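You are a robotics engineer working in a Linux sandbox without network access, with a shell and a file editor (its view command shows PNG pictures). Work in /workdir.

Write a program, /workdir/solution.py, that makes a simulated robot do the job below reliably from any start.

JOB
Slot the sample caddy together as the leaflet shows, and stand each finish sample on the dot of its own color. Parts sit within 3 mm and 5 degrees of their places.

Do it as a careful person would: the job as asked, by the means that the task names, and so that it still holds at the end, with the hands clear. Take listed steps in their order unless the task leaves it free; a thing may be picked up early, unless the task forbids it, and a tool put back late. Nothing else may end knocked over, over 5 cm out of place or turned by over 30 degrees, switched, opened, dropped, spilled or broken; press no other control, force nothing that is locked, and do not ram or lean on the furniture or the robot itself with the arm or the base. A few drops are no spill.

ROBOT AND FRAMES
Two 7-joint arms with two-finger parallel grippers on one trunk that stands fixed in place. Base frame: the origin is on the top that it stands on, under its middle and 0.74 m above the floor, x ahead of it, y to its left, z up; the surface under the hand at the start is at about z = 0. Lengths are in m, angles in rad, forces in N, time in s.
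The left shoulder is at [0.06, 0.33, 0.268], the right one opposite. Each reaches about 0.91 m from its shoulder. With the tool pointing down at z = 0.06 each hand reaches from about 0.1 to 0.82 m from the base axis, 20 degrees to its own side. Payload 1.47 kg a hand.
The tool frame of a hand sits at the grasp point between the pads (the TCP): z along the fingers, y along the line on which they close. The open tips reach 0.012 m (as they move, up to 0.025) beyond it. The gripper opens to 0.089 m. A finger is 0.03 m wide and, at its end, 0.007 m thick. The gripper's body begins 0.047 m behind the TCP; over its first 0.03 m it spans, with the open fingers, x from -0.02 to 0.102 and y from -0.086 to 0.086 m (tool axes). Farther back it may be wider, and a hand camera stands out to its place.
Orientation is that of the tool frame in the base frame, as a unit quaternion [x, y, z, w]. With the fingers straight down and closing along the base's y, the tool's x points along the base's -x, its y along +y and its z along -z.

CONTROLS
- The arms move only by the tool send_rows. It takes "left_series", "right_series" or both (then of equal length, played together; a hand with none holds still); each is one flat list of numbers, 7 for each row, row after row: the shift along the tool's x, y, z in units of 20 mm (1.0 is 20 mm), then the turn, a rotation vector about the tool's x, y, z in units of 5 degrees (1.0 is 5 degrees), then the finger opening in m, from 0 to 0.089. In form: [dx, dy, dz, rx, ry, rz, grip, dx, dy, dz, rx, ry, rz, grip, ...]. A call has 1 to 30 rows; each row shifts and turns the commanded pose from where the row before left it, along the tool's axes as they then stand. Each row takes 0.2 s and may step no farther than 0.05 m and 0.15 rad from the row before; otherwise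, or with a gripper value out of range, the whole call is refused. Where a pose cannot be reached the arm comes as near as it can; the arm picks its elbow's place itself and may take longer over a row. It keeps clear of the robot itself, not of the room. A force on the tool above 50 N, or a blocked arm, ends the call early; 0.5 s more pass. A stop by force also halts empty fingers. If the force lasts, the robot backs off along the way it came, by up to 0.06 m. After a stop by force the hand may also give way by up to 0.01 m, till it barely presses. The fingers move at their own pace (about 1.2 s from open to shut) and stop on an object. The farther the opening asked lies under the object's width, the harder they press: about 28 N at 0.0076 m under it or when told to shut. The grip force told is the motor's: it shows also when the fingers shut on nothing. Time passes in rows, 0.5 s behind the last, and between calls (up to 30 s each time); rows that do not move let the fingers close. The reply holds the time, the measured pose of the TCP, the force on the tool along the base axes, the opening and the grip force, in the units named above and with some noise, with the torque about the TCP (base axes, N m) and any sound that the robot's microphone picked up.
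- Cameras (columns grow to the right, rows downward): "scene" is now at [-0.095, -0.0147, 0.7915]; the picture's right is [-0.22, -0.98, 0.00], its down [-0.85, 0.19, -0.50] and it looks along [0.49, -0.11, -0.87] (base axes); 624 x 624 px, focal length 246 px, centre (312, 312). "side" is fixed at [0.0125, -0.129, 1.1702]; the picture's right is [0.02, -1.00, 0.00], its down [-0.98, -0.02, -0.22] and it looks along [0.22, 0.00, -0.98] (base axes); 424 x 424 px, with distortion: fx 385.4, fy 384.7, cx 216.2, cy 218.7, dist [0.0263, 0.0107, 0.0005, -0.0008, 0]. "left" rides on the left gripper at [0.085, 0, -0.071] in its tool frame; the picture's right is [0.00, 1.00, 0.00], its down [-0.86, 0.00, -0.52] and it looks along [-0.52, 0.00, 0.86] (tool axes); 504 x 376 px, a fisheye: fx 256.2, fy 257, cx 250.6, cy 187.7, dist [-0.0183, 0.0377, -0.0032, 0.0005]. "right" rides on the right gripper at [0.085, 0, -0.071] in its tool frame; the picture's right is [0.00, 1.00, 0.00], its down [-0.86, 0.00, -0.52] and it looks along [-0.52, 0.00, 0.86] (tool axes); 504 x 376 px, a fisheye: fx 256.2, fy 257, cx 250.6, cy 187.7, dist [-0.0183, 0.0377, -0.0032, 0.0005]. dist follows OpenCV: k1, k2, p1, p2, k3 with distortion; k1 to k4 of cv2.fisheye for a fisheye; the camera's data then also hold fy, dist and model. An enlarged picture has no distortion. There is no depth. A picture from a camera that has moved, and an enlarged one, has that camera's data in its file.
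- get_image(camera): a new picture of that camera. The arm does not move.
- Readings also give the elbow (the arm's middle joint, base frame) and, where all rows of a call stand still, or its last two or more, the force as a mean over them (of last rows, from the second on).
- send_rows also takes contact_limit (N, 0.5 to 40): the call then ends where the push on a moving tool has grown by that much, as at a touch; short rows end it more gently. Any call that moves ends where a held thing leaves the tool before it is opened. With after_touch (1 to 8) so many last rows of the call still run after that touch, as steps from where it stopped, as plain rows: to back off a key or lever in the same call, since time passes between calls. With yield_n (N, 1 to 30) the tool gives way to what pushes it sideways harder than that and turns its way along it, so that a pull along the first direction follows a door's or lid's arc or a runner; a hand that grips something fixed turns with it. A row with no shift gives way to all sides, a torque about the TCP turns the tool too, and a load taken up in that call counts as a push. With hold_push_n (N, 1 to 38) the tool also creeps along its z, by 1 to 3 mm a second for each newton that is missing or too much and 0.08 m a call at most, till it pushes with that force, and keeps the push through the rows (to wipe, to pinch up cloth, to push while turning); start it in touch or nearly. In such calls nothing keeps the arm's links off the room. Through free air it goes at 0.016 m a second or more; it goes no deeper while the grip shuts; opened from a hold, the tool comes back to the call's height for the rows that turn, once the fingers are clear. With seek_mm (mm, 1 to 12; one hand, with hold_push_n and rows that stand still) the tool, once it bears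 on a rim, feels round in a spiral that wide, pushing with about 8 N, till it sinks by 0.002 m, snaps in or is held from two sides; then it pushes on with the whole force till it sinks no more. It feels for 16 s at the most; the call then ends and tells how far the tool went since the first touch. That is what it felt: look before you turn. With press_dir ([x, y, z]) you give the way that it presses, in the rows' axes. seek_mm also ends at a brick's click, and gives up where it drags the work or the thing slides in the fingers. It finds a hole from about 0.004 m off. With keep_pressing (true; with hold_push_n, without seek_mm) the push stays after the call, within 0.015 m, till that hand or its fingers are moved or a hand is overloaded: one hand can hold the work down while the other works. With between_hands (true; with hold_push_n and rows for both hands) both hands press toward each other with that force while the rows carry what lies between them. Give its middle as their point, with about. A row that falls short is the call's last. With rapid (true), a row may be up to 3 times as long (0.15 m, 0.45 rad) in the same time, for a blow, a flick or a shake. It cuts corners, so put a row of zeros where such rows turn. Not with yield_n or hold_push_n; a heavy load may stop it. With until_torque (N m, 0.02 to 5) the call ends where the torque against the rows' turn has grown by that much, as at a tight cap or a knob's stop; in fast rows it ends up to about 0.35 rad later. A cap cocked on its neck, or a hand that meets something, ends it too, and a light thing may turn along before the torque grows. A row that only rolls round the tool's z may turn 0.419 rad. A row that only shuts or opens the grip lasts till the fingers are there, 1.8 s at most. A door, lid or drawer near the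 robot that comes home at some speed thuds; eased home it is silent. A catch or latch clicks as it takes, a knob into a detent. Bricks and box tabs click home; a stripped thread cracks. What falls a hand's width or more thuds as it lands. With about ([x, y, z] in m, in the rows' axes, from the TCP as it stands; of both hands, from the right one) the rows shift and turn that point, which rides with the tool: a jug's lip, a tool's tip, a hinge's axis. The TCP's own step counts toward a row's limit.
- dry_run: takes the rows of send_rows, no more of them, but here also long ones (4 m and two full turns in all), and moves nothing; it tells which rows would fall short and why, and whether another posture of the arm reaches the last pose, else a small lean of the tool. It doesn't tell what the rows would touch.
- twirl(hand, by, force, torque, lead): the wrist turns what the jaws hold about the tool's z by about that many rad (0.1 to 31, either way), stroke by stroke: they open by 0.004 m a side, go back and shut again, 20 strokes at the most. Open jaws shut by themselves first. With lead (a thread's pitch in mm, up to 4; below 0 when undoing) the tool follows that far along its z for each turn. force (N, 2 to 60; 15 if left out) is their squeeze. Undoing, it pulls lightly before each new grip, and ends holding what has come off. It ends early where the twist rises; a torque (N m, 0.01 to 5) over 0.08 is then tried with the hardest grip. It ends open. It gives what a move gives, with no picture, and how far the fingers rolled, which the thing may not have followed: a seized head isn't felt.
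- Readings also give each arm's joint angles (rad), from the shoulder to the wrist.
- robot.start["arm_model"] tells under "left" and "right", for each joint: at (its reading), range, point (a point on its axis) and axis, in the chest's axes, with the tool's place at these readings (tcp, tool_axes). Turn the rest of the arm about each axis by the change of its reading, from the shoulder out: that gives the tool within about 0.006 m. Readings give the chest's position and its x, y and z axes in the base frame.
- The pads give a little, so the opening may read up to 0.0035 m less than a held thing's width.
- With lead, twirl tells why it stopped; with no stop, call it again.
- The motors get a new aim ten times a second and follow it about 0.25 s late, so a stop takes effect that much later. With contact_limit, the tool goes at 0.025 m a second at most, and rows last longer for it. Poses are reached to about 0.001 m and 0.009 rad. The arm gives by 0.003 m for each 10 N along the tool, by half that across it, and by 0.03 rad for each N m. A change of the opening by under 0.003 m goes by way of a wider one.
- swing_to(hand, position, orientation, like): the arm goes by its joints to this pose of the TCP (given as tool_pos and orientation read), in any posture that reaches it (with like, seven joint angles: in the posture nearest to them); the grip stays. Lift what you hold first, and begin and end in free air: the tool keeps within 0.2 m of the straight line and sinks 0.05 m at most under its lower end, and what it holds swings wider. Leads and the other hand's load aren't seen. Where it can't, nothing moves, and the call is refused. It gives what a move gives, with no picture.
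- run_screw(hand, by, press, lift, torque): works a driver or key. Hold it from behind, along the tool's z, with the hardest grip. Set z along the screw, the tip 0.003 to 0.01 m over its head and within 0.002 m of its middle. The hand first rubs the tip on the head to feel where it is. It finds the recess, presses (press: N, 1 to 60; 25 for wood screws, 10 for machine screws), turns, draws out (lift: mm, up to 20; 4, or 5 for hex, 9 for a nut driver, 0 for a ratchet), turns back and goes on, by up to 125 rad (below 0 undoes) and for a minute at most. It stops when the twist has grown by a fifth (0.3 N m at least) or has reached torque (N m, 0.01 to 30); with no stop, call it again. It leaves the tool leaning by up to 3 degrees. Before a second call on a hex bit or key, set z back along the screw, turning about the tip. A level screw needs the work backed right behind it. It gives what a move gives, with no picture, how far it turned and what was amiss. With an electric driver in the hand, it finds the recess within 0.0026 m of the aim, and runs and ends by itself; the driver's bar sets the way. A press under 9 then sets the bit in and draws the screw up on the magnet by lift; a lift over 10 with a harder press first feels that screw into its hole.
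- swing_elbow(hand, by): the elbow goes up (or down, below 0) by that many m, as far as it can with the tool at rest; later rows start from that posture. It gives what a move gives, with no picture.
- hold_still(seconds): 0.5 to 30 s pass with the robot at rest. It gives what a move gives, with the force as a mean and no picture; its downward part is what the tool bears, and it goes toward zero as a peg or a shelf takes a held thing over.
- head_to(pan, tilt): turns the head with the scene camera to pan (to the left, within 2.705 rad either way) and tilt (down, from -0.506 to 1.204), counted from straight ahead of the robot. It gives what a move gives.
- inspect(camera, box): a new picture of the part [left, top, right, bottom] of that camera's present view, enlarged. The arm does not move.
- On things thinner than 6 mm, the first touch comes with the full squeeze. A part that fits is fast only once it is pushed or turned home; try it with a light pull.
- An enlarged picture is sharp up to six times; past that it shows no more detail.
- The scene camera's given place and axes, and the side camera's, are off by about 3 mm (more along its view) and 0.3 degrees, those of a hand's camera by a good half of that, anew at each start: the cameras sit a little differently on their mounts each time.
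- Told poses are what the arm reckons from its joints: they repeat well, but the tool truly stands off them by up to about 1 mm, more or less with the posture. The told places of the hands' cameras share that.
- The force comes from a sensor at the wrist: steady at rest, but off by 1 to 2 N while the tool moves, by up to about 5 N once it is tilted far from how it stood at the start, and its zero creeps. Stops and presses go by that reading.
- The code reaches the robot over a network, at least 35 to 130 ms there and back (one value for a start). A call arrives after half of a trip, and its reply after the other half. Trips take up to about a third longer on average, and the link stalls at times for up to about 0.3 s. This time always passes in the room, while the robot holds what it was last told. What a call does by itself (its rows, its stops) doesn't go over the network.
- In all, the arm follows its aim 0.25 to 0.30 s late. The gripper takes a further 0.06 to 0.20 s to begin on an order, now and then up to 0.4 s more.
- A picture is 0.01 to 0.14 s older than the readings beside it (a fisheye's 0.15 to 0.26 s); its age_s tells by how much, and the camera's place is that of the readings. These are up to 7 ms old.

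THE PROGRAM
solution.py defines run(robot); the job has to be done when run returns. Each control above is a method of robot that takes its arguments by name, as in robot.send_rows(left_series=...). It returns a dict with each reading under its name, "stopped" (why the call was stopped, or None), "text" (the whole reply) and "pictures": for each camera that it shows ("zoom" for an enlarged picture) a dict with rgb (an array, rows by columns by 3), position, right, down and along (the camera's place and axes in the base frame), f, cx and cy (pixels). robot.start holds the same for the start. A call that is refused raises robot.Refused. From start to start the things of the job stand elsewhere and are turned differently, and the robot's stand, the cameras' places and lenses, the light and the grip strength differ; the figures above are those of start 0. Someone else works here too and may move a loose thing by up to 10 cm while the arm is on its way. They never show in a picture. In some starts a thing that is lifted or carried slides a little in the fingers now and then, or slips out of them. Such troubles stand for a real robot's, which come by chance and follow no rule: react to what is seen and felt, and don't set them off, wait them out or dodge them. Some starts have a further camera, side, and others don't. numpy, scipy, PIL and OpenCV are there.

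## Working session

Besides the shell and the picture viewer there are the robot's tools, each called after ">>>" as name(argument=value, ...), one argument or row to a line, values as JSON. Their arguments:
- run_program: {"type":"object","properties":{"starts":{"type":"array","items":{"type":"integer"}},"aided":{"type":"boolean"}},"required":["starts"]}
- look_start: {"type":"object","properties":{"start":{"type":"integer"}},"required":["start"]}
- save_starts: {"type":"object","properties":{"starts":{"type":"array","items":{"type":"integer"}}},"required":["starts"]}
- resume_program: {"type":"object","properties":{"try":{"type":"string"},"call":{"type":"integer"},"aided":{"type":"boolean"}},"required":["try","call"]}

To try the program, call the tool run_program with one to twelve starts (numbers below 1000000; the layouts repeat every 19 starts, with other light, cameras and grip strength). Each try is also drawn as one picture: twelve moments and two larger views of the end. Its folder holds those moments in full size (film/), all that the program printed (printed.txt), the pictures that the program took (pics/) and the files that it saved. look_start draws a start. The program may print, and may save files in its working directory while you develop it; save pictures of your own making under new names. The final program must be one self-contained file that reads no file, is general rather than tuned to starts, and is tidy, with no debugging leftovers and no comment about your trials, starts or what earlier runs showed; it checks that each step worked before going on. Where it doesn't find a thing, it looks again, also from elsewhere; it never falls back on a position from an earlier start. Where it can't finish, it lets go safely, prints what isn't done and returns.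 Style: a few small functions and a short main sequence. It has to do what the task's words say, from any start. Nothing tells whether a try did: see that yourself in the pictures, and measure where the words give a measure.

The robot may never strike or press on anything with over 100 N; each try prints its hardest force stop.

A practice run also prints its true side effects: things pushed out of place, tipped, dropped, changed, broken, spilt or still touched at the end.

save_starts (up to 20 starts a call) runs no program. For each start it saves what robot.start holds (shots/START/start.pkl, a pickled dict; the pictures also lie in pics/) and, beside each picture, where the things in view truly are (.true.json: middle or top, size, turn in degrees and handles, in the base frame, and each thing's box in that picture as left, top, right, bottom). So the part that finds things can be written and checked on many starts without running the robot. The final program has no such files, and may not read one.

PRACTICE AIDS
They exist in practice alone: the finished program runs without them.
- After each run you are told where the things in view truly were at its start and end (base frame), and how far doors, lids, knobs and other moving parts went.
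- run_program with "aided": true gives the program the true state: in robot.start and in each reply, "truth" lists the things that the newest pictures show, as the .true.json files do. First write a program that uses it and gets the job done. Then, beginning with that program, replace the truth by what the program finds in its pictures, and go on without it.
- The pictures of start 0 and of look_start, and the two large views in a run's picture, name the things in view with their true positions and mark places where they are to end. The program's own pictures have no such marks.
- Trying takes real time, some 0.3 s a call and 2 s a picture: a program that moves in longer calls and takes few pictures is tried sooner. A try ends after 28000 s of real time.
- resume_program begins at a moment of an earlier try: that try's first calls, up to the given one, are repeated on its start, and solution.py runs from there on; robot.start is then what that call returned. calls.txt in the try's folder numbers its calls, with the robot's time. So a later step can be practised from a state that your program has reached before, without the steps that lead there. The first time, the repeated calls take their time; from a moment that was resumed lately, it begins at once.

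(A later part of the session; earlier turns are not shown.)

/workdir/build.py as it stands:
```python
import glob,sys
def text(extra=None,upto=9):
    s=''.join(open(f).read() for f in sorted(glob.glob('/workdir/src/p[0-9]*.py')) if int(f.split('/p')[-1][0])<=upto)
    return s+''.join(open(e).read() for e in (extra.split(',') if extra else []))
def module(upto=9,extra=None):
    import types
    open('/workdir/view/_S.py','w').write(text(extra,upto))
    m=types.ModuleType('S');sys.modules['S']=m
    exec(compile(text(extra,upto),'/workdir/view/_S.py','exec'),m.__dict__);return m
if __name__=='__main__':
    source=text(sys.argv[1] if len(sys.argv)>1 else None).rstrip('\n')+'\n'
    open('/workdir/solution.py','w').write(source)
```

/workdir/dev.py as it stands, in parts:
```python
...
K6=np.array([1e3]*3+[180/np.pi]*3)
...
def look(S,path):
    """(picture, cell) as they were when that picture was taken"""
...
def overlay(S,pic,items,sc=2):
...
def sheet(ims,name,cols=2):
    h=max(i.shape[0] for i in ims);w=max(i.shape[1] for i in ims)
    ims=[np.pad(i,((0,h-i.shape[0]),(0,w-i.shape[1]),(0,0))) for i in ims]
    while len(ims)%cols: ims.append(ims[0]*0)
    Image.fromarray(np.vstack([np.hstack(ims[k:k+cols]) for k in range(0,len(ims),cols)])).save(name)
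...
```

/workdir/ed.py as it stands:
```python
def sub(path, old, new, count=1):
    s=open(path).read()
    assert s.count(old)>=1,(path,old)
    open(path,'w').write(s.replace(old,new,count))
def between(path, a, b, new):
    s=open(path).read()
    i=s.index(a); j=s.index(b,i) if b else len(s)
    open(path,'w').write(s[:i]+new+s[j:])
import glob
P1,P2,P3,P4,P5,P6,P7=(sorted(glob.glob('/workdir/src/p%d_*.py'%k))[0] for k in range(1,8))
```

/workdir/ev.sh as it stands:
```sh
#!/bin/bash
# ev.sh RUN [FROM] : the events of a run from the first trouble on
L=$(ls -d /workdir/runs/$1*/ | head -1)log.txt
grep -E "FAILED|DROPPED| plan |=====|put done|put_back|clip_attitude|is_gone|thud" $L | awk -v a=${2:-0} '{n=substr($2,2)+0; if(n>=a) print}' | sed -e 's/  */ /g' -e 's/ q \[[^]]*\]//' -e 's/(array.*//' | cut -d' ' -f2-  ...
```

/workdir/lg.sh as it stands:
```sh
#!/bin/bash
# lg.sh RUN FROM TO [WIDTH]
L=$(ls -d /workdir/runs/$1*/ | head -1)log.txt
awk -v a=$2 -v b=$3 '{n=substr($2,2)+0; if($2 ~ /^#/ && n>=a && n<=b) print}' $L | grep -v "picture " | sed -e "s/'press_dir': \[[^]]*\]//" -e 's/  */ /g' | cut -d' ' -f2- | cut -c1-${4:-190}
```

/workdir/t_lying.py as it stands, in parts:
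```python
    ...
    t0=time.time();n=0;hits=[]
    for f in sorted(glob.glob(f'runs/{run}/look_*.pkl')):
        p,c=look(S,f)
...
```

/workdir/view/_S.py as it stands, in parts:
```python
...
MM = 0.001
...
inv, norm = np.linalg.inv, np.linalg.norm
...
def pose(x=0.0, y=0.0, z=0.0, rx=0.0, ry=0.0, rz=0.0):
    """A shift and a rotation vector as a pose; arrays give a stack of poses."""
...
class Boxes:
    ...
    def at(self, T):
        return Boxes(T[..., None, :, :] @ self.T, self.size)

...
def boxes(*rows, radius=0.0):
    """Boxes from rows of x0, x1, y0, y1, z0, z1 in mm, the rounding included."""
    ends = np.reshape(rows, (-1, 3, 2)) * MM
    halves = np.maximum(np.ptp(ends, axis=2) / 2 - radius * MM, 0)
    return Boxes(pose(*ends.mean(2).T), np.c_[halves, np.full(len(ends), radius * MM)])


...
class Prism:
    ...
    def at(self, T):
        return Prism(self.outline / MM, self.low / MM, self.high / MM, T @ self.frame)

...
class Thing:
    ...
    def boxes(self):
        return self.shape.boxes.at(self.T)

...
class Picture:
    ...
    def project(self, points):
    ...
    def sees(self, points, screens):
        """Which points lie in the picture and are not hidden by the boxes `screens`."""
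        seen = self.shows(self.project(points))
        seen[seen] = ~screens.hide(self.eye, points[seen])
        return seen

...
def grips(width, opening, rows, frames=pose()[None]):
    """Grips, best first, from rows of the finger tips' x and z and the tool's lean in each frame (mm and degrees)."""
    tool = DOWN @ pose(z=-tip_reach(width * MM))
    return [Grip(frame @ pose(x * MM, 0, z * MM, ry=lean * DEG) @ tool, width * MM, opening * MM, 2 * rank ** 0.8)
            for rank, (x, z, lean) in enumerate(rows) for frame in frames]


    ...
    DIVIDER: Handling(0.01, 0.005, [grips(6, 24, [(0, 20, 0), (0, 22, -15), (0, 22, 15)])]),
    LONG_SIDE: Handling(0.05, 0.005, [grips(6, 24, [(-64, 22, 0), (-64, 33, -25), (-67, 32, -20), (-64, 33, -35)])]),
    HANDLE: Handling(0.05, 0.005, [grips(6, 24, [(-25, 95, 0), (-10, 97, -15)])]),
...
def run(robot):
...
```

```bash
cd /workdir && for r in 85 86 87; do echo "## $r"; ./ev.sh 022_start$r 150 | grep -v "clip_attitude" | cut -c1-150; done
```

```text
## 85
#155 put FAILED the long side has left the fingers
#155 plan long side at [382.33 -25.26 31.1 ] tipped 0 axis [-0. 0. 1.] arm left grip [-64. 0. 47. 0. 0. 0.] cost 9 
#156 take FAILED the left arm did not arrive: stopped (left hand): the held thing left the tool; the commanded pose is now the measured one
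#156 plan long side at [382.33 -25.26 31.1 ] tipped 0 axis [-0. 0. 1.] arm left grip [-64. 0. 47. 0. 0. 0.] cost 12 
#171 SLID (FAILED-like) long side [-1.37 0. -1.89 0. 2.06 0. ]
#178 put done at [457.01 157.89 45. ] tipped 0
#181 ===== 5 long side
#181 plan long side at [377.54 -69.62 31. ] tipped 0 axis [0. 0. 1.] arm left grip [-74.57 0. 55.66 0. -25. 0. ] cost 11 
#204 put done at [347.75 169.88 45. ] tipped 0
#207 ===== 6 handle panel
#207 plan handle panel at [ 372.87 -114.38 31. ] tipped 0 axis [0. 0. 1.] arm left grip [-25. 0. 120. 0. 0. 0.] cost 5 
#229 put done at [402.07 163.7 45. ] tipped 0
#232 ===== 7 corner clip
#232 plan corner clip at [199.43 85.52 11. ] tipped 0 axis [-0. 0. 1.] arm left grip [-0. 0. 39. 0. 0. 0.] cost 10 
#244 send_rows left 405.6 [200.7 84. 210. ] F [-0.8, -0.1, 0.2] gap 0.0373 0.1 heard: thud
#246 DROPPED corner clip
#246 put FAILED the corner clip has left the fingers
#246 plan corner clip at [200.25 84.47 10.48] tipped 0 axis [ 0. -0. 1.] arm left grip [-0. 0. 39. 0. 0. 0.] cost 13 
#250 take FAILED the corner clip is not where it was
#253 plan corner clip at [231.44 5.74 11. ] tipped 0 axis [-0. -0. 1.] arm left grip [-0. 0. 39. 0. 0. 0.] cost 12 
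#274 put done at [466.83 253.63 69. ] tipped 0
#277 ===== 8 corner clip
#277 plan corner clip at [187.83 -99.81 11. ] tipped 0 axis [-0. -0. 1.] arm left grip [-0. 0. 39. 0. 0. 0.] cost 9 
#290 send_rows left 486.9 [ 186.2 -101.4 209.4] F [-1.2, 0.2, 1.2] gap 0.0373 0.1 heard: thud
#292 DROPPED corner clip
#292 put FAILED the corner clip has left the fingers
#292 plan corner clip at [ 186.39 -101.56 10.61] tipped 0 axis [-0. 0. 1.] arm left grip [-0. 0. 39. 0. 0. 0.] cost 13 
#297 take FAILED the corner clip is not where it was
#297 plan corner clip at [ 152.54 -216.33 11. ] tipped 0 axis [ 0. -0. 1.] arm left grip [ 6.47 0. 38.15 0. 15. 0. ] cost 21 
#306 take FAILED the corner clip is not where it was
#306 plan corner clip at [121.48 230.21 11. ] tipped 0 axis [-0. 0. 1.] arm right grip [ -6.47 0. 38.15 0. -15. 0. ] cost 27 
#332 put done at [445.67 63.26 69. ] tipped 0
#335 ===== 9 corner clip
#335 plan corner clip at [174.76 -97.38 11. ] tipped 0 axis [0. 0. 1.] arm right grip [-0. 0. 39. 0. 0. 0.] cost 10 
#339 take FAILED the corner clip lies on another face
#339 plan corner clip at [ 173.5 -301.16 11. ] tipped 0 axis [ 0. -0. 1.] arm left grip [ -6.47 0. 38.15 0. -15. 0. ] cost 21 
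#363 put done at [357.79 264.99 69. ] tipped 0
#366 ===== 10 corner clip
#366 next_way RELAY FAILED-like
#366 plan corner clip at [175.32 -96.71 11.5 ] tipped 1 axis [-0.68 -0.73 0. ] arm right grip [ 20.48 -18.34 11. 82.39 42.89 42.89] cost 133 
#389 put done at [ 200.17 -220.02 11.5 ] tipped 1
#389 next_way RELAY FAILED-like
#389 plan corner clip at [ 200.17 -220.02 11.5 ] tipped 1 axis [ 1. -0. 0.] arm left grip [20.48 0. 29.34 0. 55. 0. ] cost 46 
#414 put done at [155.23 528.3 11. ] tipped 0
#414 plan corner clip at [155.23 528.3 11. ] tipped 0 axis [0. 0. 1.] arm left grip [-0. 0. 39. 0. 0. 0.] cost 16 
#436 put done at [337.24 73.83 69. ] tipped 0
#439 ===== 11 finish sample
#439 plan finish sample at [369.48 660.08 40. ] tipped 0 axis [ 0. -0. 1.] arm left grip [-0. 0. 87. 0. 0. 0.] cost 6 
#460 put done at [436.15 224.65 60. ] tipped 0
#463 ===== 12 finish sample
#463 plan finish sample at [574.97 396.35 40. ] tipped 0 axis [ 0. -0. 1.] arm left grip [-0. 0. 87. 0. 0. 0.] cost 7 
#484 put done at [429.18 160.94 60. ] tipped 0
#487 ===== 13 finish sample
#487 plan finish sample at [549. 639.14 40. ] tipped 0 axis [-0. -0. 1.] arm left grip [-0. 0. 87. 0. 0. 0.] cost 7 
#510 put done at [422.42 97.37 60. ] tipped 0
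#513 ===== 14 finish sample
#513 plan finish sample at [ 545.19 -106.23 40. ] tipped 0 axis [-0. 0. 1.] arm left grip [-0. 0. 87. 0. 0. 0.] cost 7 
#525 send_rows left 917.4 [ 546.2 -106.4 257.4] F [-1.9, 0.0, 0.7] gap 0.0591 0.1 heard: thud
#527 DROPPED finish sample
#527 put FAILED the finish sample has left the fingers
#527 plan finish sample at [ 545.69 -107.05 40.15] tipped 0 axis [0. 0. 1.] arm left grip [-0. 0. 87. 0. 0. 0.] cost 8 
#531 take FAILED the finish sample is not where it was
#531 next_way RELAY FAILED-like
#531 plan finish sample at [ 491.46 -207.81 22.5 ] tipped 1 axis [-0.54 -0.84 0. ] arm left grip [12.28 0. 52. 0. 60. 0. ] cost 53 
#541 put FAILED the finish sample cannot be brought to its place
#546 put_back done
#546 next_way RELAY FAILED-like
#546 plan finish sample at [ 490.47 -208.38 22.52] tipped 1 axis [0.55 0.84 0. ] arm left grip [12.28 0. 52. 0. 60. 0. ] cost 58 
#569 put done at [447.89 639.42 40. ] tipped 0
#569 plan finish sample at [447.89 639.42 40. ] tipped 0 axis [0. 0. 1.] arm left grip [-0. 0. 87. 0. 0. 0.] cost 8 
#593 put done at [381.2 230.38 60. ] tipped 0
#596 ===== 15 finish sample
#596 plan finish sample at [281.77 414.3 40. ] tipped 0 axis [ 0. -0. 1.] arm left grip [-0. 0. 87. 0. 0. 0.] cost 9 
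#618 put done at [374.57 166.68 60. ] tipped 0
#621 ===== 16 finish sample
#621 plan finish sample at [548.31 138.25 40. ] tipped 0 axis [-0. -0. 1.] arm left grip [-0. 0. 87. 0. 0. 0.] cost 8 
#633 send_rows left 1139.7 [548.8 137.1 258.1] F [-1.9, 0.6, -0.3] gap 0.0589 0.0 heard: thud
#635 DROPPED finish sample
#635 put FAILED the finish sample has left the fingers
#635 plan finish sample at [548.85 137.56 40.06] tipped 0 axis [0. 0. 1.] arm left grip [-0. 0. 87. 0. 0. 0.] cost 9 
#639 take FAILED the finish sample is not where it was
#704 REFUSED (FAILED-like) swing_to {'hand': 'right', 'position': [-0.181, -0.392, 0.38], 'like': [-0.589, -1.254, -0.821, 1.857, -0.554, 2.748, -2.83
#742 next_way RELAY FAILED-like
#742 plan finish sample at [594.35 144.66 22.5 ] tipped 1 axis [-0.96 -0.29 0. ] arm right grip [ 12.28 0. 3. 0. 120. 0. ] cost 150 
#750 take FAILED the finish sample is not where it was
#878 survey FAILED not all parts are found
## 86
#155 put done at [362.92 109.07 40. ] tipped 0
#158 ===== 4 long side
#158 plan long side at [ 333.4 -175.14 31. ] tipped 0 axis [-0. 0. 1.] arm left grip [-64. 0. 47. 0. 0. 0.] cost 7 
#180 put done at [406.93 8.01 45. ] tipped 0
#183 ===== 5 long side
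#183 plan long side at [ 328.61 -219.89 31. ] tipped 0 axis [-0. 0. 1.] arm right grip [-74.57 0. 55.66 0. -25. 0. ] cost 12 
#200 SLID (FAILED-like) long side [ 1.77 0. 1.64 0. -0.63 0. ]
#207 put done at [299.15 20.28 45. ] tipped 0
#210 ===== 6 handle panel
#210 plan handle panel at [ 323.82 -264.63 31. ] tipped 0 axis [-0. 0. 1.] arm right grip [-25. 0. 120. 0. 0. 0.] cost 5 
#232 put done at [354.06 14.01 45. ] tipped 0
#235 ===== 7 corner clip
#235 plan corner clip at [ 229.17 -319.46 11. ] tipped 0 axis [-0. -0. 1.] arm left grip [-0. 0. 39. 0. 0. 0.] cost 11 
#249 send_rows left 421.3 [ 226.3 -318. 208.5] F [0.1, 0.4, -0.6] gap 0.0368 0.1 heard: thud
#251 DROPPED corner clip
#251 put FAILED the corner clip has left the fingers
#251 plan corner clip at [ 226.36 -318.47 10.67] tipped 0 axis [-0. 0. 1.] arm left grip [-0. 0. 39. 0. 0. 0.] cost 11 
#255 take FAILED the corner clip is not where it was
#255 plan corner clip at [ 204.29 -430.76 11. ] tipped 0 axis [0. 0. 1.] arm right grip [ 6.47 0. 38.15 0. 15. 0. ] cost 20 
#280 put done at [418.83 103.63 69. ] tipped 0
#283 ===== 8 corner clip
#283 plan corner clip at [ 288.8 -329.33 11. ] tipped 0 axis [0. 0. 1.] arm right grip [-0. 0. 39. 0. 0. 0.] cost 11 
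#306 put done at [398.06 -87.38 69. ] tipped 0
#309 ===== 9 corner clip
#309 plan corner clip at [ 175.55 -253.48 11. ] tipped 0 axis [0. 0. 1.] arm left grip [ 6.47 0. 38.15 0. 15. 0. ] cost 16 
#331 put done at [308.28 115.49 69. ] tipped 0
#334 ===== 10 corner clip
#334 plan corner clip at [ 232.14 -364.2 11. ] tipped 0 axis [-0. -0. 1.] arm left grip [ 6.47 0. 38.15 0. 15. 0. ] cost 14 
#338 take FAILED the corner clip lies on another face
#338 next_way RELAY FAILED-like
#338 plan corner clip at [ 232.83 -364.77 11.5 ] tipped 1 axis [-0.96 0.28 0. ] arm left grip [ 20.48 -18.34 11. 82.39 42.89 42.89] cost 135 
#350 send_rows left 594.3 [ 305.4 -110.9 201.6] F [0.2, 0.2, -0.4] gap 0.0371 0.1 heard: thud
#352 DROPPED corner clip
#352 put FAILED the corner clip has left the fingers
#352 next_way RELAY FAILED-like
#352 plan corner clip at [ 232.64 -365.3 10.94] tipped 1 axis [-0.96 0.28 -0. ] arm right grip [ 20.48 -18.34 11. 82.39 42.89 42.89] cost 137 
#358 take FAILED the corner clip is not where it was
#492 survey FAILED not all parts are found
## 87
#166 put done at [457.67 158.35 45. ] tipped 0
#169 ===== 5 long side
#169 plan long side at [377.48 -70.06 31. ] tipped 0 axis [0. 0. 1.] arm left grip [-74.57 0. 55.66 0. -25. 0. ] cost 11 
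#192 put done at [348.26 170.17 45. ] tipped 0
#195 ===== 6 handle panel
#195 plan handle panel at [ 372.83 -114.82 31. ] tipped 0 axis [0. 0. 1.] arm left grip [-25. 0. 120. 0. 0. 0.] cost 5 
#217 put done at [402.7 163.96 45. ] tipped 0
#220 ===== 7 corner clip
#220 plan corner clip at [170.96 30.24 11. ] tipped 0 axis [-0. 0. 1.] arm left grip [-0. 0. 39. 0. 0. 0.] cost 9 
#241 put done at [467.32 253.73 69. ] tipped 0
#244 ===== 8 corner clip
#244 plan corner clip at [118.09 27.4 11. ] tipped 0 axis [-0. 0. 1.] arm left grip [ -6.47 0. 38.15 0. -15. 0. ] cost 23 
#256 send_rows left 411.4 [170.9 20.6 208.5] F [0.2, 0.0, -0.3] gap 0.0372 0.2 heard: thud
#258 DROPPED corner clip
#258 put FAILED the corner clip has left the fingers
#258 plan corner clip at [119.08 28.75 10.4 ] tipped 0 axis [-0. 0. 1.] arm left grip [24.68 0. 31.68 0. 45. 0. ] cost 26 
#262 take FAILED the corner clip is not where it was
#383 survey FAILED not all parts are found
```

```bash
cd /workdir && python3 - <<'EOF'
from ed import *
sub(P6,"""[grips(6, 24, [(-64, 22, 0), (-64, 33, -25), (-67, 32, -20), (-64, 33, -35)])]),""","""[grips(6, 24, [(-64, 22, 0), (-64, 33, -25), (-67, 32, -20), (-70, 32, -15),
                                                    (-72, 33, -10)])]),""")
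EOF
cat > t_x.py <<'EOF'
import build,sys,glob
from dev import *
S=build.module();MM=S.MM
def crops(run,P,lo,hi,n=4,half=45,sc=4):
    out=[]
    for f in sorted(glob.glob(f'runs/{run}/look_*.pkl')):
        k=int(f[-8:-4])
        if not lo<=k<=hi: continue
        p,c=look(S,f);P=np.array(P)
        if not p.fisheye or not p.sees(P[None],p.screens)[0]: continue
        d=np.linalg.norm(p.eye-P);uv=p.project(P).astype(int)
        im=np.pad(np.asarray(p.data['rgb'],np.uint8),((half,half),(half,half),(0,0)))[uv[1]:uv[1]+2*half,uv[0]:uv[0]+2*half]
        im=cv2.resize(im,None,fx=sc,fy=sc,interpolation=cv2.INTER_CUBIC);im=((im/255.)**0.7*255).astype(np.uint8)
        cv2.putText(im,f'{k} {d:.2f}',(3,18),0,0.6,(255,255,0),2);out.append((d,im))
    print(run,len(out))
    return [im for d,im in sorted(out,key=lambda x:x[0])[:n]]
if __name__=='__main__':
    sheet(crops('022_start85',(0.595,0.134,0.038),636,900)+crops('022_start87',(0.037,0.056,0.011),259,900)+crops('022_start86',(0.307,-0.101,0.032),353,900),'view/x.png',4)
EOF
cp t_x.py t_crops.py; python3 t_x.py; ./lg.sh 022_start85 742 752 200;  ./lg.sh 022_start87 259 300 200 | grep -v swing_to
```

```text
022_start85 28
022_start87 10
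022_start86 15
#742 search finish sample [632.63 156.25 22.5 13.21 -89.29 13.21] share 0.84 shown 0.80
#742 search finish sample [567.63 133.18 22.5 114.82 -23.04 114.82] share 0.50 shown 0.24
#742 next_way RELAY FAILED-like
#742 plan finish sample at [594.35 144.66 22.5 ] tipped 1 axis [-0.96 -0.29 0. ] arm right grip [ 12.28 0. 3. 0. 120. 0. ] q [ 1.02 0.2 -0.15 2.04 -0.52 0.52 0.99] cost 150 (array([ 0.08, -0.61, -0.78
#743 swing_to right 1387.4 [465.1 105.2 203.8] F [0.4, -0.3, 0.2] gap 0.0299 0.0 
#744 send_rows right 1388.6 [465. 105.2 203.7] F [0.4, -0.4, 0.2] gap 0.0552 0.0 
#746 refine track finish sample [ 556.18 132.97 22.49 -116.84 -19.8 -116.85] share 0.29 shown 0.84 close 0.25 moved [-0.01 0.14 0.08 2.41 0.01 -0. ]
#746 locate finish sample [556.96 136.5 22.55 126.96 -0.69 126.97] share 0.67 shown 0.65 close 0.53 moved [ 0.05 -3.02 1.85 -17.46 0.01 -0. ]
#747 send_rows right 1396.9 [535.1 128.4 80.2] F [0.4, -0.4, 0.0] gap 0.0552 0.1 {'contact_limit': 6} 
#749 refine track finish sample [ 556.72 135.81 22.52 -126.8 -1.06 -126.79] share 0.55 shown 0.64 close 0.46 moved [-0.03 0.7 -0.23 1.58 -0.01 -0. ]
#749 locate finish sample [ 562.67 135.93 22.57 -126.86 -0.88 -126.9 ] share 0.54 shown 0.58 close 0.46 moved [0.03 0.51 5.71 1.42 0.01 0. ]
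#749 search finish sample [551.24 140.33 22.5 122.56 -9.7 122.56] share 0.46 shown 0.84
#750 send_rows right 1401.5 [470.6 109.7 196.7] F [0.4, -0.4, 0.0] gap 0.0552 0.0 
#750 take FAILED the finish sample is not where it was
#751 swing_to right 1405.0 [ 345.5 -293. 253.3] F [0.5, -0.4, -0.1] gap 0.0552 0.1 
#260 send_rows left 420.5 [309.4 -11.9 201.4] F [1.0, -1.1, 1.1] gap 0.0327 0.0 
#262 refine track corner clip [119.08 28.74 -0.6 -0.06 -0.04 -12.2 ] share 0.00 shown 0.99 close 0.00 moved [-0.01 0. 0. -0. -0. -0.06]
#262 locate corner clip [115.47 19.39 -0.61 -0.05 -0.04 0.25] share 0.09 shown 0.99 close 0.05 moved [-1.57 -9.9 -0.01 0.01 -0.01 12.39]
#262 search finish sample [ -0.03 319.45 22.5 40.96 -83.08 40.96] share 0.43 shown 0.66
#262 search corner clip [36.74 56.78 -0. 0. 0. 52.65] share 0.82 shown 0.64
#262 take FAILED the corner clip is not where it was
#269 search finish sample [ -3.98 482.02 -0. 0. 0. -0.87] share 0.56 shown 0.53
#269 search corner clip [35.6 57.54 -0. 0. 0. 36.67] share 0.99 shown 0.66
#277 search finish sample [-56.47 -6.71 22.5 57.88 -75.85 57.88] share 0.47 shown 0.59
#277 search corner clip [35.97 57.28 -0. 0. 0. 47.3 ] share 0.99 shown 0.50
#283 search finish sample [255.16 263.96 -0. -0. 0. 0.53] share 0.95 shown 0.20
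#293 search corner clip [35.7 54.88 0. -0. 0. 64.65] share 0.97 shown 0.23
```

View /workdir/view/x.png

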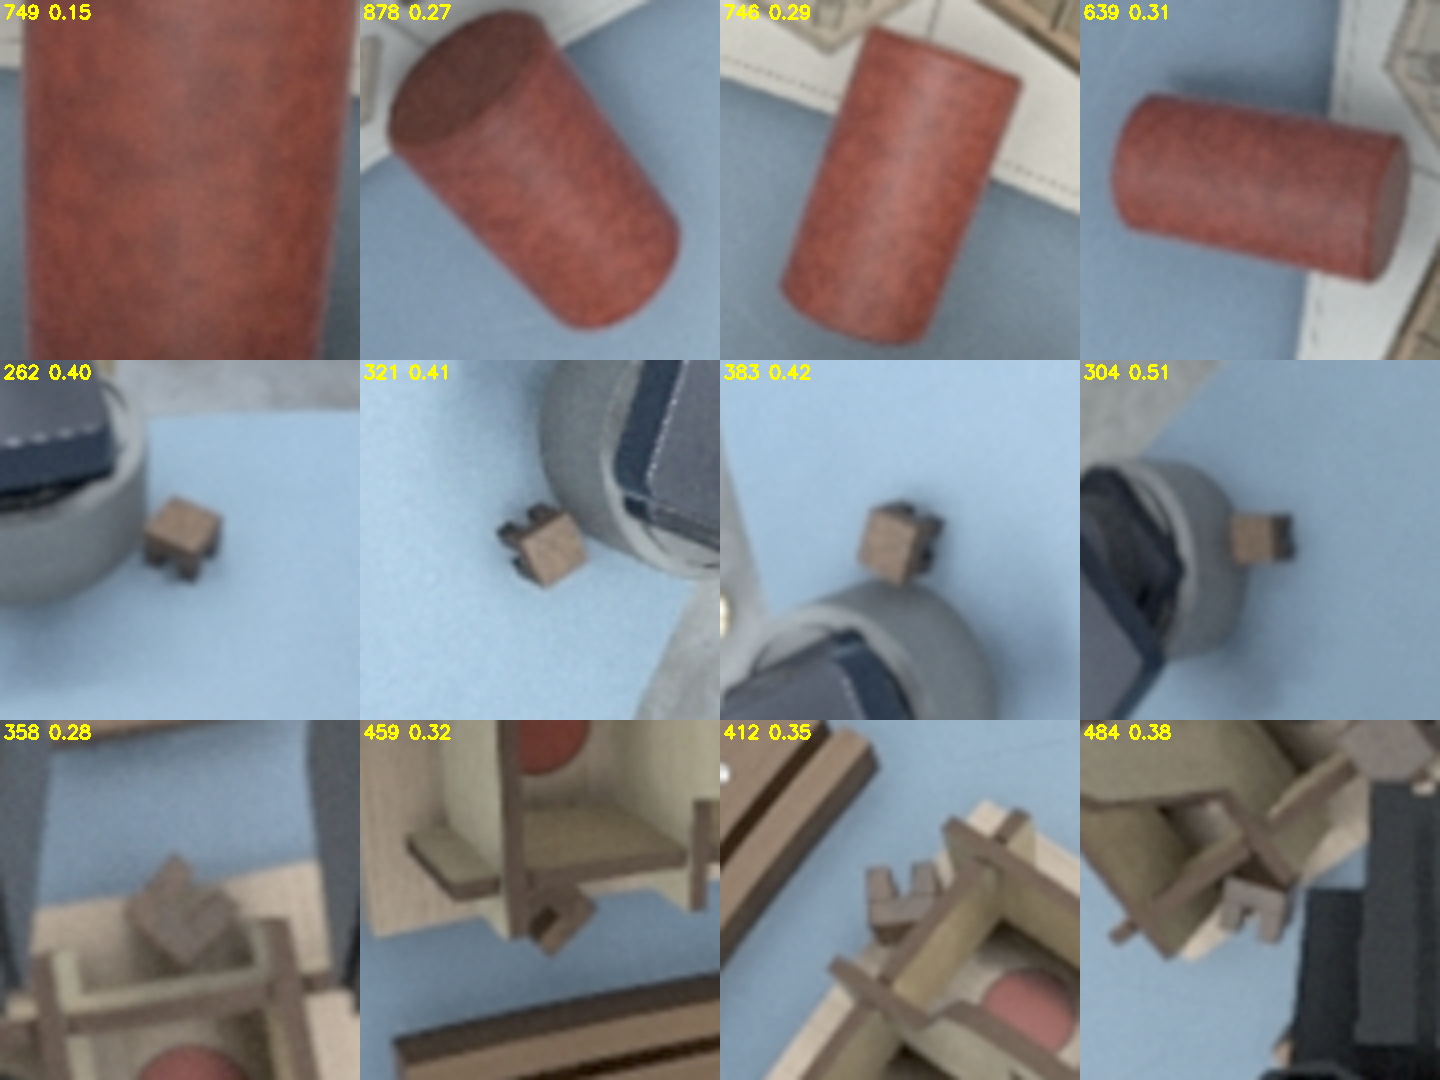

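```bash
cd /workdir && ./lg.sh 022_start85 148 162 210 | cut -c1-250; ./lg.sh 022_start85 536 546 200; for r in 88 90 91; do echo "## $r"; ./ev.sh 022_start$r 0 | grep -E "FAILED|DROPPED|left the tool" | grep -v "has left the fingers" | cut -c1-110 | tr '\n' ';' | sed -e 's/FAILED-like//g' -e 's/corner //g' -e 's/finish //g'; echo; done
```

```text
#148 refine track long side [382.32 -25.28 6. -0.14 -0.02 174.02] share 0.97 shown 0.70 close 0.87 moved [-0.14 0.4 0. -0.02 0.09 -0.02]
#149 send_rows left 246.3 [445.8 -31.6 216.8] F [-1.2, 0.0, 0.1] gap 0.0239 0.0 
#150 send_rows left 251.7 [445.7 -31.5 98. ] F [-0.6, -0.1, 0.7] gap 0.0239 0.1 {'contact_limit': 6} 
#152 refine track long side [382.34 -25.27 6.1 -0.07 0.05 173.96] share 0.89 shown 0.84 close 0.82 moved [-0.02 -0.01 0.09 0.05 -0.04 -0.06]
#153 send_rows left 255.5 [445.6 -32. 53.2] F [-0.5, -0.3, 0.5] gap 0.0239 0.0 {'contact_limit': 6} 
#154 send_rows left 257.0 [446.3 -31.6 53. ] F [-0.6, -0.2, 0.5] gap 0.006 21.8 
#155 send_rows left 258.9 [445.2 -31.5 217.8] F [-1.1, 0.0, 0.2] gap 0.0 18.9 
#155 put FAILED the long side has left the fingers
#155 put FAILED the long side has left the fingers
#155 put FAILED the long side has left the fingers
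#155 put FAILED the long side has left the fingers
#155 plan long side at [382.33 -25.26 31.1 ] tipped 0 axis [-0. 0. 1.] arm left grip [-64. 0. 47. 0. 0. 0.] q [ 0.73 0.21 0.03 1.82 -0.01 1.12 0.65] cost 9 
#156 swing_to left 260.0 [445.5 -31.8 217.8] F [-0.9, 0.0, 0.6] gap 0.0 18.7 stopped (left hand): the held thing left the tool; the commanded pose is now the measured one 
#156 take FAILED the left arm did not arrive: stopped (left hand): the held thing left the tool; the commanded pose is now the measured one
#156 plan long side at [382.33 -25.26 31.1 ] tipped 0 axis [-0. 0. 1.] arm left grip [-64. 0. 47. 0. 0. 0.] q [ 1.09 0.22 -0.36 1.82 0.09 1.12 0.59] cost 12 
#157 swing_to left 261.8 [446.5 -31.7 217.3] F [-0.8, -0.4, 0.5] gap 0.0 18.7 
#158 send_rows left 263.2 [456.6 67.9 216.9] F [-0.8, -0.2, 0.5] gap 0.0239 0.0 
#160 refine track long side [381.95 -26.31 6. -0.15 -0.01 174.04] share 0.62 shown 0.70 close 0.63 moved [ 0.29 1.07 -0.1 -0.05 0.05 0.08]
#160 locate long side [401.16 -28.3 6.1 -0.12 -0.01 174.04] share 0.97 shown 0.67 close 0.88 moved [-19.03 1.03 -0.01 -0.04 0.03 0.08]
#160 search finish sample [479.98 -25.38 22.5 58.97 -75.28 58.97] share 0.54 shown 0.41
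#161 send_rows left 266.8 [445.6 -32. 217.1] F [-0.7, -0.3, 0.9] gap 0.0239 0.0 
#162 send_rows left 272.3 [465. -34.9 97.8] F [-0.4, -0.1, 0.7] gap 0.0239 0.2 {'contact_limit': 6} 
#536 send_rows left 946.1 [ 510.5 -176.4 79.9] F [-1.5, 0.6, 0.8] gap 0.0545 0.1 {'contact_limit': 6} 
#538 refine track finish sample [ 468.51 -241.81 22.48 -92.94 -50.14 -93.04] share 0.89 shown 1.00 close 0.77 moved [-0.02 -0.07 -0.07 -0.13 0.04 0. ]
#539 send_rows left 950.3 [ 496.8 -198.8 35.3] F [-1.2, 0.6, 0.9] gap 0.0545 0.0 {'contact_limit': 6} 
#540 send_rows left 952.1 [ 497.2 -198.5 34.8] F [-0.9, 0.7, 0.9] gap 0.0449 23.2 
#541 send_rows left 954.4 [ 550.3 -116.1 204.5] F [-1.5, 0.8, 0.2] gap 0.0449 22.6 
#541 put FAILED the finish sample cannot be brought to its place
#541 put FAILED the finish sample cannot be brought to its place
#541 put FAILED the finish sample cannot be brought to its place
#541 put FAILED the finish sample cannot be brought to its place
#542 swing_to left 955.5 [ 551.1 -115.9 203.4] F [-1.3, 0.7, -0.2] gap 0.0449 22.3 
#543 send_rows left 964.0 [ 497.7 -196.9 37.8] F [-1.3, 0.4, 0.0] gap 0.0449 22.9 {'contact_limit': 6} 
#544 send_rows left 965.2 [ 497.8 -196.5 34.6] F [-0.7, 0.4, 0.8] gap 0.0449 22.5 {'contact_limit': 6} stopped in row 1 (left hand): touch 
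#545 send_rows left 966.3 [ 497.7 -196.5 34.4] F [-1.2, 0.5, 0.9] gap 0.052 0.2 
#546 send_rows left 969.1 [ 548.6 -117.8 197.4] F [-1.4, 0.7, 0.5] gap 0.052 0.0 
#546 put_back done
#546 next_way RELAY FAILED-like
#546 plan finish sample at [ 490.47 -208.38 22.52] tipped 1 axis [0.55 0.84 0. ] arm left grip [12.28 0. 52. 0. 60. 0. ] q [0.51 0.71 0.1 1.18 0.48 1.29 1.43] cost 58 (array([0.48, 0.3 , 0.12], dtype=
## 88
#186 SLID () long side [-1.73 0. -4.35 0. 3.55 0. ];#237 DROPPED clip;#241 take FAILED the clip is not where it was;#353 DROPPED clip;#358 take FAILED the clip is not where it was;#365 take FAILED the clip lies on another face;#382 SLID () clip [ 0. 0. -3.31 0. 0. 0. ];#392 next_way RELAY ;#417 next_way RELAY ;#426 take FAILED the clip is not where it was;#431 take FAILED the clip lies on another face;#431 next_way RELAY ;#450 SLID () clip [-0. 0. -4.26 0. -0. 0. ];#498 DROPPED sample;#502 take FAILED the sample is not where it was;#507 next_way RELAY ;#597 DROPPED sample;#601 take FAILED the sample is not where it was;#601 next_way RELAY ;#624 next_way RELAY ;
## 90
#263 DROPPED clip;#267 take FAILED the clip is not where it was;#307 DROPPED clip;#311 take FAILED the clip is not where it was;#319 take FAILED the clip is not where it was;#326 take FAILED the clip lies on another face;#333 take FAILED the clip lies on another face;#333 next_way RELAY ;#333 take FAILED the right arm finds no free way;#333 next_way RELAY ;#352 SLID () clip [-4. 0. 0.23 0. -0. 0. ];#359 next_way RELAY ;#407 next_way RELAY ;#427 SLID () clip [-0. 0. -3.26 0. -0. 0. ];#456 next_way RELAY ;#460 take FAILED the sample is not where it was;#524 DROPPED sample;#528 take FAILED the sample is not where it was;#528 next_way RELAY ;#592 DROPPED sample;#596 take FAILED the sample is not where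 it was;#596 next_way RELAY ;
## 91
#215 SLID () long side [ 1.19 0. 2.3 0. -0.93 0. ];#298 DROPPED clip;#303 take FAILED the clip is not where it was;#359 take FAILED the clip lies on another face;#364 take FAILED the clip is not where it was;#364 next_way RELAY ;#372 take FAILED the sample is not where it was;#376 next_way RELAY ;#390 DROPPED clip;#390 next_way RELAY ;#409 SLID () clip [ 0. 0. -4.22 0. 0. 0. ];#460 DROPPED sample;#465 take FAILED the sample is not where it was;#474 next_way RELAY ;#474 REFUSED () swing_to {'hand': 'left', 'position': [0.606, 0.14, 0.781], 'like': [1.45, 0.1, -1.;#474 take FAILED swing_to was refused: it found no way there; nothing moved;#474 next_way RELAY ;#520 next_way RELAY ;#524 take FAILED the sample is not where it was;#615 DROPPED sample;#619 take FAILED the sample is not where it was;#619 next_way RELAY ;#675 take FAILED the sample is not where it was;#687 take FAILED the sample is not where it was;
```

```bash
cd /workdir && ./ev.sh 022_start91 350 | grep -v clip_attitude | cut -c1-150; ./ev.sh 022_start90 425 | grep -v clip_attitude | cut -c1-150 | head -14
```

```text
#350 put done at [306. 111.92 69. ] tipped 0
#353 ===== 10 corner clip
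#353 plan corner clip at [ 335.3 -466.31 11. ] tipped 0 axis [0. 0. 1.] arm right grip [-0. 0. 39. 0. 0. 0.] cost 11 
#359 take FAILED the corner clip lies on another face
#359 plan corner clip at [546.71 134.51 11. ] tipped 0 axis [-0. 0. 1.] arm right grip [19.5 0. 35.65 0. 30. 0. ] cost 88 
#364 take FAILED the corner clip is not where it was
#364 next_way RELAY FAILED-like
#364 plan finish sample at [ 442.4 -395.56 40. ] tipped 0 axis [ 0. -0. 1.] arm right grip [-0. 0. 87. 0. 0. 0.] cost 78 
#372 take FAILED the finish sample is not where it was
#376 next_way RELAY FAILED-like
#376 plan corner clip at [ 334.04 -466.03 11.5 ] tipped 1 axis [-0.95 -0.32 0. ] arm right grip [24.15 0. 30.5 0. 60. 0. ] cost 70 
#388 send_rows right 702.6 [ 220.4 -504. 205.2] F [-1.1, -0.6, 0.6] gap 0.0372 0.1 heard: thud
#390 DROPPED corner clip
#390 put FAILED the corner clip has left the fingers
#390 next_way RELAY FAILED-like
#390 plan corner clip at [ 332.84 -466.42 10.67] tipped 1 axis [-0.94 -0.33 -0.01] arm right grip [24.15 0. 30.5 0. 60. 0. ] cost 79 
#409 SLID (FAILED-like) corner clip [ 0. 0. -4.22 0. 0. 0. ]
#416 put done at [ 117.83 -132.69 11. ] tipped 0
#416 plan corner clip at [ 117.83 -132.69 11. ] tipped 0 axis [0. 0. 1.] arm left grip [-0. 0. 39. 0. 0. 0.] cost 22 
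#443 put done at [279.43 -77.88 69. ] tipped 0
#446 ===== 11 finish sample
#446 plan finish sample at [230.04 347.66 40. ] tipped 0 axis [ 0. -0. 1.] arm left grip [ 6.21 0. 86.18 0. 15. 0. ] cost 9 
#458 send_rows left 847.9 [274.5 321.7 256.6] F [0.4, 0.3, -0.2] gap 0.0587 0.1 heard: thud
#460 DROPPED finish sample
#460 put FAILED the finish sample has left the fingers
#460 plan finish sample at [228.4 347.19 40.16] tipped 0 axis [-0. -0. 1.] arm right grip [ 6.21 0. 86.18 0. 15. 0. ] cost 12 
#465 take FAILED the finish sample is not where it was
#474 next_way RELAY FAILED-like
#474 plan finish sample at [288.64 364.33 22.5 ] tipped 1 axis [-0.42 -0.91 0. ] arm right grip [11.66 0. 61.77 0. 55. 0. ] cost 48 
#474 REFUSED (FAILED-like) swing_to {'hand': 'left', 'position': [0.606, 0.14, 0.781], 'like': [1.45, 0.1, -1.2, 1.0, 0.0, 0.9, 1.244], 'orientation':
#474 take FAILED swing_to was refused: it found no way there; nothing moved
#474 next_way RELAY FAILED-like
#474 plan finish sample at [288.64 364.33 22.5 ] tipped 1 axis [-0.42 -0.91 0. ] arm left grip [11.66 0. 61.77 0. 55. 0. ] cost 46 
#496 put done at [181.51 504.14 40. ] tipped 0
#496 plan finish sample at [181.51 504.14 40. ] tipped 0 axis [0. 0. 1.] arm left grip [-0. 0. 87. 0. 0. 0.] cost 10 
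#517 put done at [383.2 68.74 60. ] tipped 0
#520 ===== 12 finish sample
#520 next_way RELAY FAILED-like
#520 plan finish sample at [526.54 304.99 22.5 ] tipped 1 axis [-0.63 -0.77 0. ] arm left grip [11.66 0. 61.77 0. 55. 0. ] cost 39 
#524 is_gone corner clip [625.14 321.93 -0. ]
#524 take FAILED the finish sample is not where it was
#524 plan finish sample at [512.47 288.08 40. ] tipped 0 axis [-0. 0. 1.] arm left grip [-0. 0. 87. 0. 0. 0.] cost 11 
#546 put done at [374.56 5.46 60. ] tipped 0
#549 ===== 13 finish sample
#549 plan finish sample at [153.32 214.85 40. ] tipped 0 axis [ 0. -0. 1.] arm right grip [ 6.21 0. 86.18 0. 15. 0. ] cost 10 
#573 put done at [367.64 -58.24 60. ] tipped 0
#576 ===== 14 finish sample
#576 plan finish sample at [ 398.45 -324.5 40. ] tipped 0 axis [-0. -0. 1.] arm right grip [-0. 0. 87. 0. 0. 0.] cost 6 
#597 put done at [330.77 76.71 60. ] tipped 0
#600 ===== 15 finish sample
#600 plan finish sample at [639.16 277.32 40. ] tipped 0 axis [-0. 0. 1.] arm left grip [-0. 0. 87. 0. 0. 0.] cost 9 
#613 send_rows left 1146.1 [637.4 277.1 256.7] F [0.7, 0.2, -0.3] gap 0.0587 0.1 heard: thud
#615 DROPPED finish sample
#615 put FAILED the finish sample has left the fingers
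#615 plan finish sample at [637.03 276.97 40.18] tipped 0 axis [ 0. -0. 1.] arm left grip [-0. 0. 87. 0. 0. 0.] cost 8 
#619 take FAILED the finish sample is not where it was
#619 next_way RELAY FAILED-like
#619 plan finish sample at [666.81 324.01 22.5 ] tipped 1 axis [-0.66 -0.75 0. ] arm left grip [12.28 0. 27. 0. 60. 0. ] cost 60 
#644 put done at [517.83 450.4 40. ] tipped 0
#644 plan finish sample at [517.83 450.4 40. ] tipped 0 axis [0. 0. 1.] arm left grip [-0. 0. 87. 0. 0. 0.] cost 9 
#667 put done at [319.98 13.67 60. ] tipped 0
#670 ===== 16 finish sample
#670 plan finish sample at [ 525.91 -316.11 40. ] tipped 0 axis [-0. 0. 1.] arm right grip [ 6.21 0. 86.18 0. 15. 0. ] cost 11 
#675 take FAILED the finish sample is not where it was
#683 plan finish sample at [ 524.88 -316.67 40. ] tipped 0 axis [ 0. -0. 1.] arm right grip [ 6.21 0. 86.18 0. 15. 0. ] cost 13 
#687 take FAILED the finish sample is not where it was
#690 plan finish sample at [ 524.47 -315.74 40. ] tipped 0 axis [0. 0. 1.] arm right grip [-12. 0. 83.78 0. -30. 0. ] cost 20 
#712 put done at [311.55 -50.38 60. ] tipped 0
#427 SLID (FAILED-like) corner clip [-0. 0. -3.26 0. -0. 0. ]
#430 put done at [ 332.72 -585.19 11. ] tipped 0
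#430 plan corner clip at [ 332.72 -585.19 11. ] tipped 0 axis [0. 0. 1.] arm right grip [-0. 0. 39. 0. 0. 0.] cost 12 
#453 put done at [ 237.39 -225.95 69. ] tipped 0
#456 ===== 11 finish sample
#456 next_way RELAY FAILED-like
#456 plan finish sample at [277.8 298.09 22.5 ] tipped 1 axis [ 0.25 -0.97 -0. ] arm right grip [12.28 0. 52. 0. 60. 0. ] cost 46 
#460 take FAILED the finish sample is not where it was
#460 plan finish sample at [282.14 280.83 40. ] tipped 0 axis [ 0. -0. 1.] arm right grip [-0. 0. 87. 0. 0. 0.] cost 7 
#481 put done at [335.39 -75.77 60. ] tipped 0
#484 ===== 12 finish sample
#484 plan finish sample at [ 453.63 -102.39 40. ] tipped 0 axis [ 0. -0. 1.] arm right grip [-0. 0. 87. 0. 0. 0.] cost 8 
#506 put done at [ 328.94 -139.45 60. ] tipped 0
#509 ===== 13 finish sample
```

```bash
cd /workdir && ./lg.sh 022_start91 670 700 170 | grep -v "swing_to\|send_rows"; grep -n "search finish sample" runs/022_start91/log.txt | awk '{print}' | grep " 22.5 " | grep -E "share (0.[7-9]|1.0)" | cut -c1-150; grep -n "search corner clip" runs/022_start91/log.txt | grep -E "share (0.[7-9]|1.0).* shown (0.[7-9]|1.0)" | cut -c1-150; echo; grep -n "search finish sample" runs/022_start90/log.txt | grep " 22.5 " | grep -E "share (0.[7-9]|1.0)" | cut -c1-150
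```

```text
#670 refine track caddy [347.36 9.58 20.08 0.03 0.1 -8.19] share 0.77 shown 0.89 close 0.69 moved [ 0.18 -0.16 0.08 0.02 0.1 -0.01]
#670 locate caddy [347.36 9.58 20.08 0.03 0.1 -8.19] share 0.77 shown 0.89 close 0.69 moved [ 0.18 -0.16 0.08 0.02 0.1 -0.01]
#670 refine look_twice caddy [347.36 9.58 20.08 0.03 0.1 -8.19] share 0.76 shown 0.85 close 0.67 moved [ 0. -0. 0. -0. 0. 0.]
#670 refine track finish sample [319.68 13.66 20.13 0.03 0.1 -7.95] share 0.88 shown 0.70 close 0.72 moved [-0.48 0.1 0. 0. 0. 0.23]
#670 locate finish sample [319.68 13.66 20.13 0.03 0.1 -7.95] share 0.88 shown 0.70 close 0.72 moved [-0.48 0.1 0. 0. 0. 0.23]
#670 is_seated True
#670 ===== 16 finish sample
#670 plan finish sample at [ 525.91 -316.11 40. ] tipped 0 axis [-0. 0. 1.] arm right grip [ 6.21 0. 86.18 0. 15. 0. ] q [-0.06 -0.05 -0.14 2.03 0.28 1.19 -1.73] cost 11 
#675 refine track finish sample [ 524.66 -316.67 0.06 0.01 -0. -98.65] share 0.53 shown 0.99 close 0.59 moved [ 0.74 -1.16 0.06 0.01 0. 0. ]
#675 locate finish sample [ 524.71 -316.69 0.06 0.02 -0.01 -98.65] share 0.55 shown 0.99 close 0.60 moved [ 0.76 -1.1 0.06 0.02 0.01 0. ]
#675 search finish sample [ 524.67 -316.69 0. -0. -0. 0. ] share 0.52 shown 0.99
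#675 search corner clip [ 731.29 -504.81 0. 0. -0. -16.03] share 0.60 shown 0.61
#675 take FAILED the finish sample is not where it was
#683 search finish sample [ 524.88 -316.67 0. 0. 0. 2.93] share 0.93 shown 0.76
#683 plan finish sample at [ 524.88 -316.67 40. ] tipped 0 axis [ 0. -0. 1.] arm right grip [ 6.21 0. 86.18 0. 15. 0. ] q [-0.15 -0.17 -0.04 2.17 0.28 1.08 -1.41] cost 13
#687 refine track finish sample [ 524.7 -316.21 0.07 -0. -0. -117.07] share 0.52 shown 0.99 close 0.59 moved [-0.33 -0.37 0.07 0. -0. 0. ]
#687 locate finish sample [ 524.71 -316.14 0.07 0.02 0.01 -117.07] share 0.53 shown 0.99 close 0.60 moved [-0.4 -0.39 0.07 0. 0.02 0. ]
#687 search finish sample [ 524.67 -316.2 0. 0. -0. 0. ] share 0.53 shown 0.99
#687 search corner clip [ 726.17 -540.24 -0. 0. -0. 41.12] share 0.57 shown 0.85
#687 take FAILED the finish sample is not where it was
#690 search finish sample [ 524.47 -315.74 0. -0. 0. -6.09] share 0.88 shown 0.98
#690 search corner clip [ 728.9 -559.25 0. 0. -0. 51.81] share 0.74 shown 0.74
#690 plan finish sample at [ 524.47 -315.74 40. ] tipped 0 axis [0. 0. 1.] arm right grip [-12. 0. 83.78 0. -30. 0. ] q [-0.44 -0.32 0.01 2.38 0.6 1.06 1.47] cost 20 (arr
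#694 refine track finish sample [ 524.16 -316.44 -0.11 0.05 -0.04 45.9 ] share 0.94 shown 0.98 close 0.79 moved [-0.75 -0.16 -0.11 0.03 -0.05 -8. ]
#694 search corner clip [ 732.85 -482.61 0. 0. -0. 89.4 ] share 0.50 shown 0.99
#697 refine track finish sample [ 524.25 -316.36 -0.16 0.06 -0.05 49.29] share 0.93 shown 0.99 close 0.79 moved [ 0.12 -0.01 -0.05 0.01 -0.02 3.38]
42:13 #30 search finish sample [676.97 321.96  22.5   37.81 -84.12  37.81] share 0.84 shown 0.62
45:14 #30 search finish sample [105.91 246.89  22.5  106.69 -34.6  106.69] share 0.82 shown 0.71
54:17 #30 search finish sample [551.82 335.99  22.5   39.66 -83.52  39.66] share 0.77 shown 0.71
61:19 #30 search finish sample [115.56 260.39  22.5   96.1  -47.    96.1 ] share 0.90 shown 0.57
64:20 #30 search finish sample [708.15 331.05  22.5   28.44 -86.7   28.44] share 0.89 shown 0.50
77:25 #40 search finish sample [-51.34 461.07  22.5   65.12 -71.85  65.12] share 0.86 shown 0.28
685:114 #380 search finish sample [ 467.5  -277.32   22.5   100.62  -42.02  100.62] share 0.70 shown 0.42
711:127 #394 search finish sample [ 468.27 -277.12   22.5   100.24  -42.46  100.24] share 0.70 shown 0.45
842:145 #474 search finish sample [305.51 400.59  22.5   50.58 -79.31  50.58] share 0.81 shown 0.99
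944:162 #524 search finish sample [570.01 140.05  22.5   65.54 -71.6   65.54] share 0.70 shown 0.48
1121:179 #619 search finish sample [693.34 353.94  22.5   37.85 -84.11  37.85] share 0.89 shown 0.99
43:13 #30 search corner clip [  78.88 -153.69   -0.      0.      0.     43.77] share 0.99 shown 0.84
46:14 #30 search corner clip [  78.93 -153.44   -0.      0.      0.     44.99] share 0.92 shown 0.97
51:16 #30 search corner clip [ 117.4  -223.64   -0.     -0.      0.     31.93] share 0.90 shown 0.73
52:16 #30 search corner clip [ 117.4  -223.64   -0.     -0.      0.     31.93] share 0.90 shown 0.73
68:22 #33 search corner clip [ 176.67 -176.1     0.     -0.      0.     28.83] share 0.99 shown 0.78
84:28 #45 search corner clip [ 118.37 -223.29   -0.      0.      0.     23.66] share 0.99 shown 0.99
92:32 #53 search corner clip [546.71 134.51  -0.    -0.    -0.    82.18] share 0.71 shown 0.72
542:70 #303 search corner clip [ 335.3  -466.31   -0.     -0.      0.     16.24] share 0.82 shown 0.99
859:152 #479 search corner clip [625.14 321.93  -0.     0.    -0.    20.47] share 0.78 shown 0.80
1236:198 #690 search corner clip [ 728.9  -559.25    0.      0.     -0.     51.81] share 0.74 shown 0.74

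46:13 #31 search finish sample [281.89 324.09  22.5   69.58 -69.09  69.58] share 0.76 shown 0.50
50:14 #31 search finish sample [267.99 336.87  22.5   79.61 -61.97  79.61] share 0.84 shown 0.88
51:14 #31 search finish sample [209.08 179.33  22.5  108.27 -32.52 108.27] share 0.70 shown 0.23
151:48 #75 search finish sample [307.27 381.88  22.5   58.45 -75.55  58.45] share 0.79 shown 0.25
735:176 #412 search finish sample [-153.63 -287.94   22.5    58.55  -75.5    58.55] share 0.72 shown 0.77
951:202 #528 search finish sample [503.11 259.86  22.5  124.87  -5.15 124.87] share 0.99 shown 0.99
1065:213 #596 search finish sample [  94.11 -597.27   22.5   112.95  -25.88  112.95] share 0.88 shown 0.99
```

```bash
cd /workdir && cat > t_x.py <<'EOF'
import build,sys,glob
from dev import *
S=build.module();MM=S.MM
def crop(run,k,shape,T,half=60,sc=4):
    p,c=look(S,f'runs/{run}/look_{k:04d}.pkl')
    im=overlay(S,p,[(shape,T,p.screens)],sc);uv=(p.project(shape.boxes.at(T).T[0,:3,3])*sc).astype(int);h=half*sc
    im=np.pad(im,((h,h),(h,h),(0,0)))[uv[1]:uv[1]+2*h,uv[0]:uv[0]+2*h].copy();cv2.putText(im,f'{run[-2:]} {k}',(3,18),0,0.6,(255,255,0),2);return im
def V(*v): return S.pose(*np.array(v)/K6)
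if __name__=='__main__':
    sheet([crop('022_start91',675,S.SAMPLE,V(524.7,-316.7,0,0,0,0)),crop('022_start91',694,S.SAMPLE,V(524.2,-316.4,0,0,0,0)),
       crop('022_start91',53,S.CLIP,V(546.71,134.51,0,0,0,82.18)),crop('022_start91',479,S.CLIP,V(625.14,321.93,0,0,0,20.47)),
       crop('022_start91',690,S.CLIP,V(728.9,-559.25,0,0,0,51.8)),crop('022_start90',412,S.SAMPLE,V(-153.63,-287.94,22.5,58.55,-75.5,58.55))],'view/x.png',3)
EOF
cp t_x.py t_crop.py; python3 t_x.py
```

```text
(no output)
```

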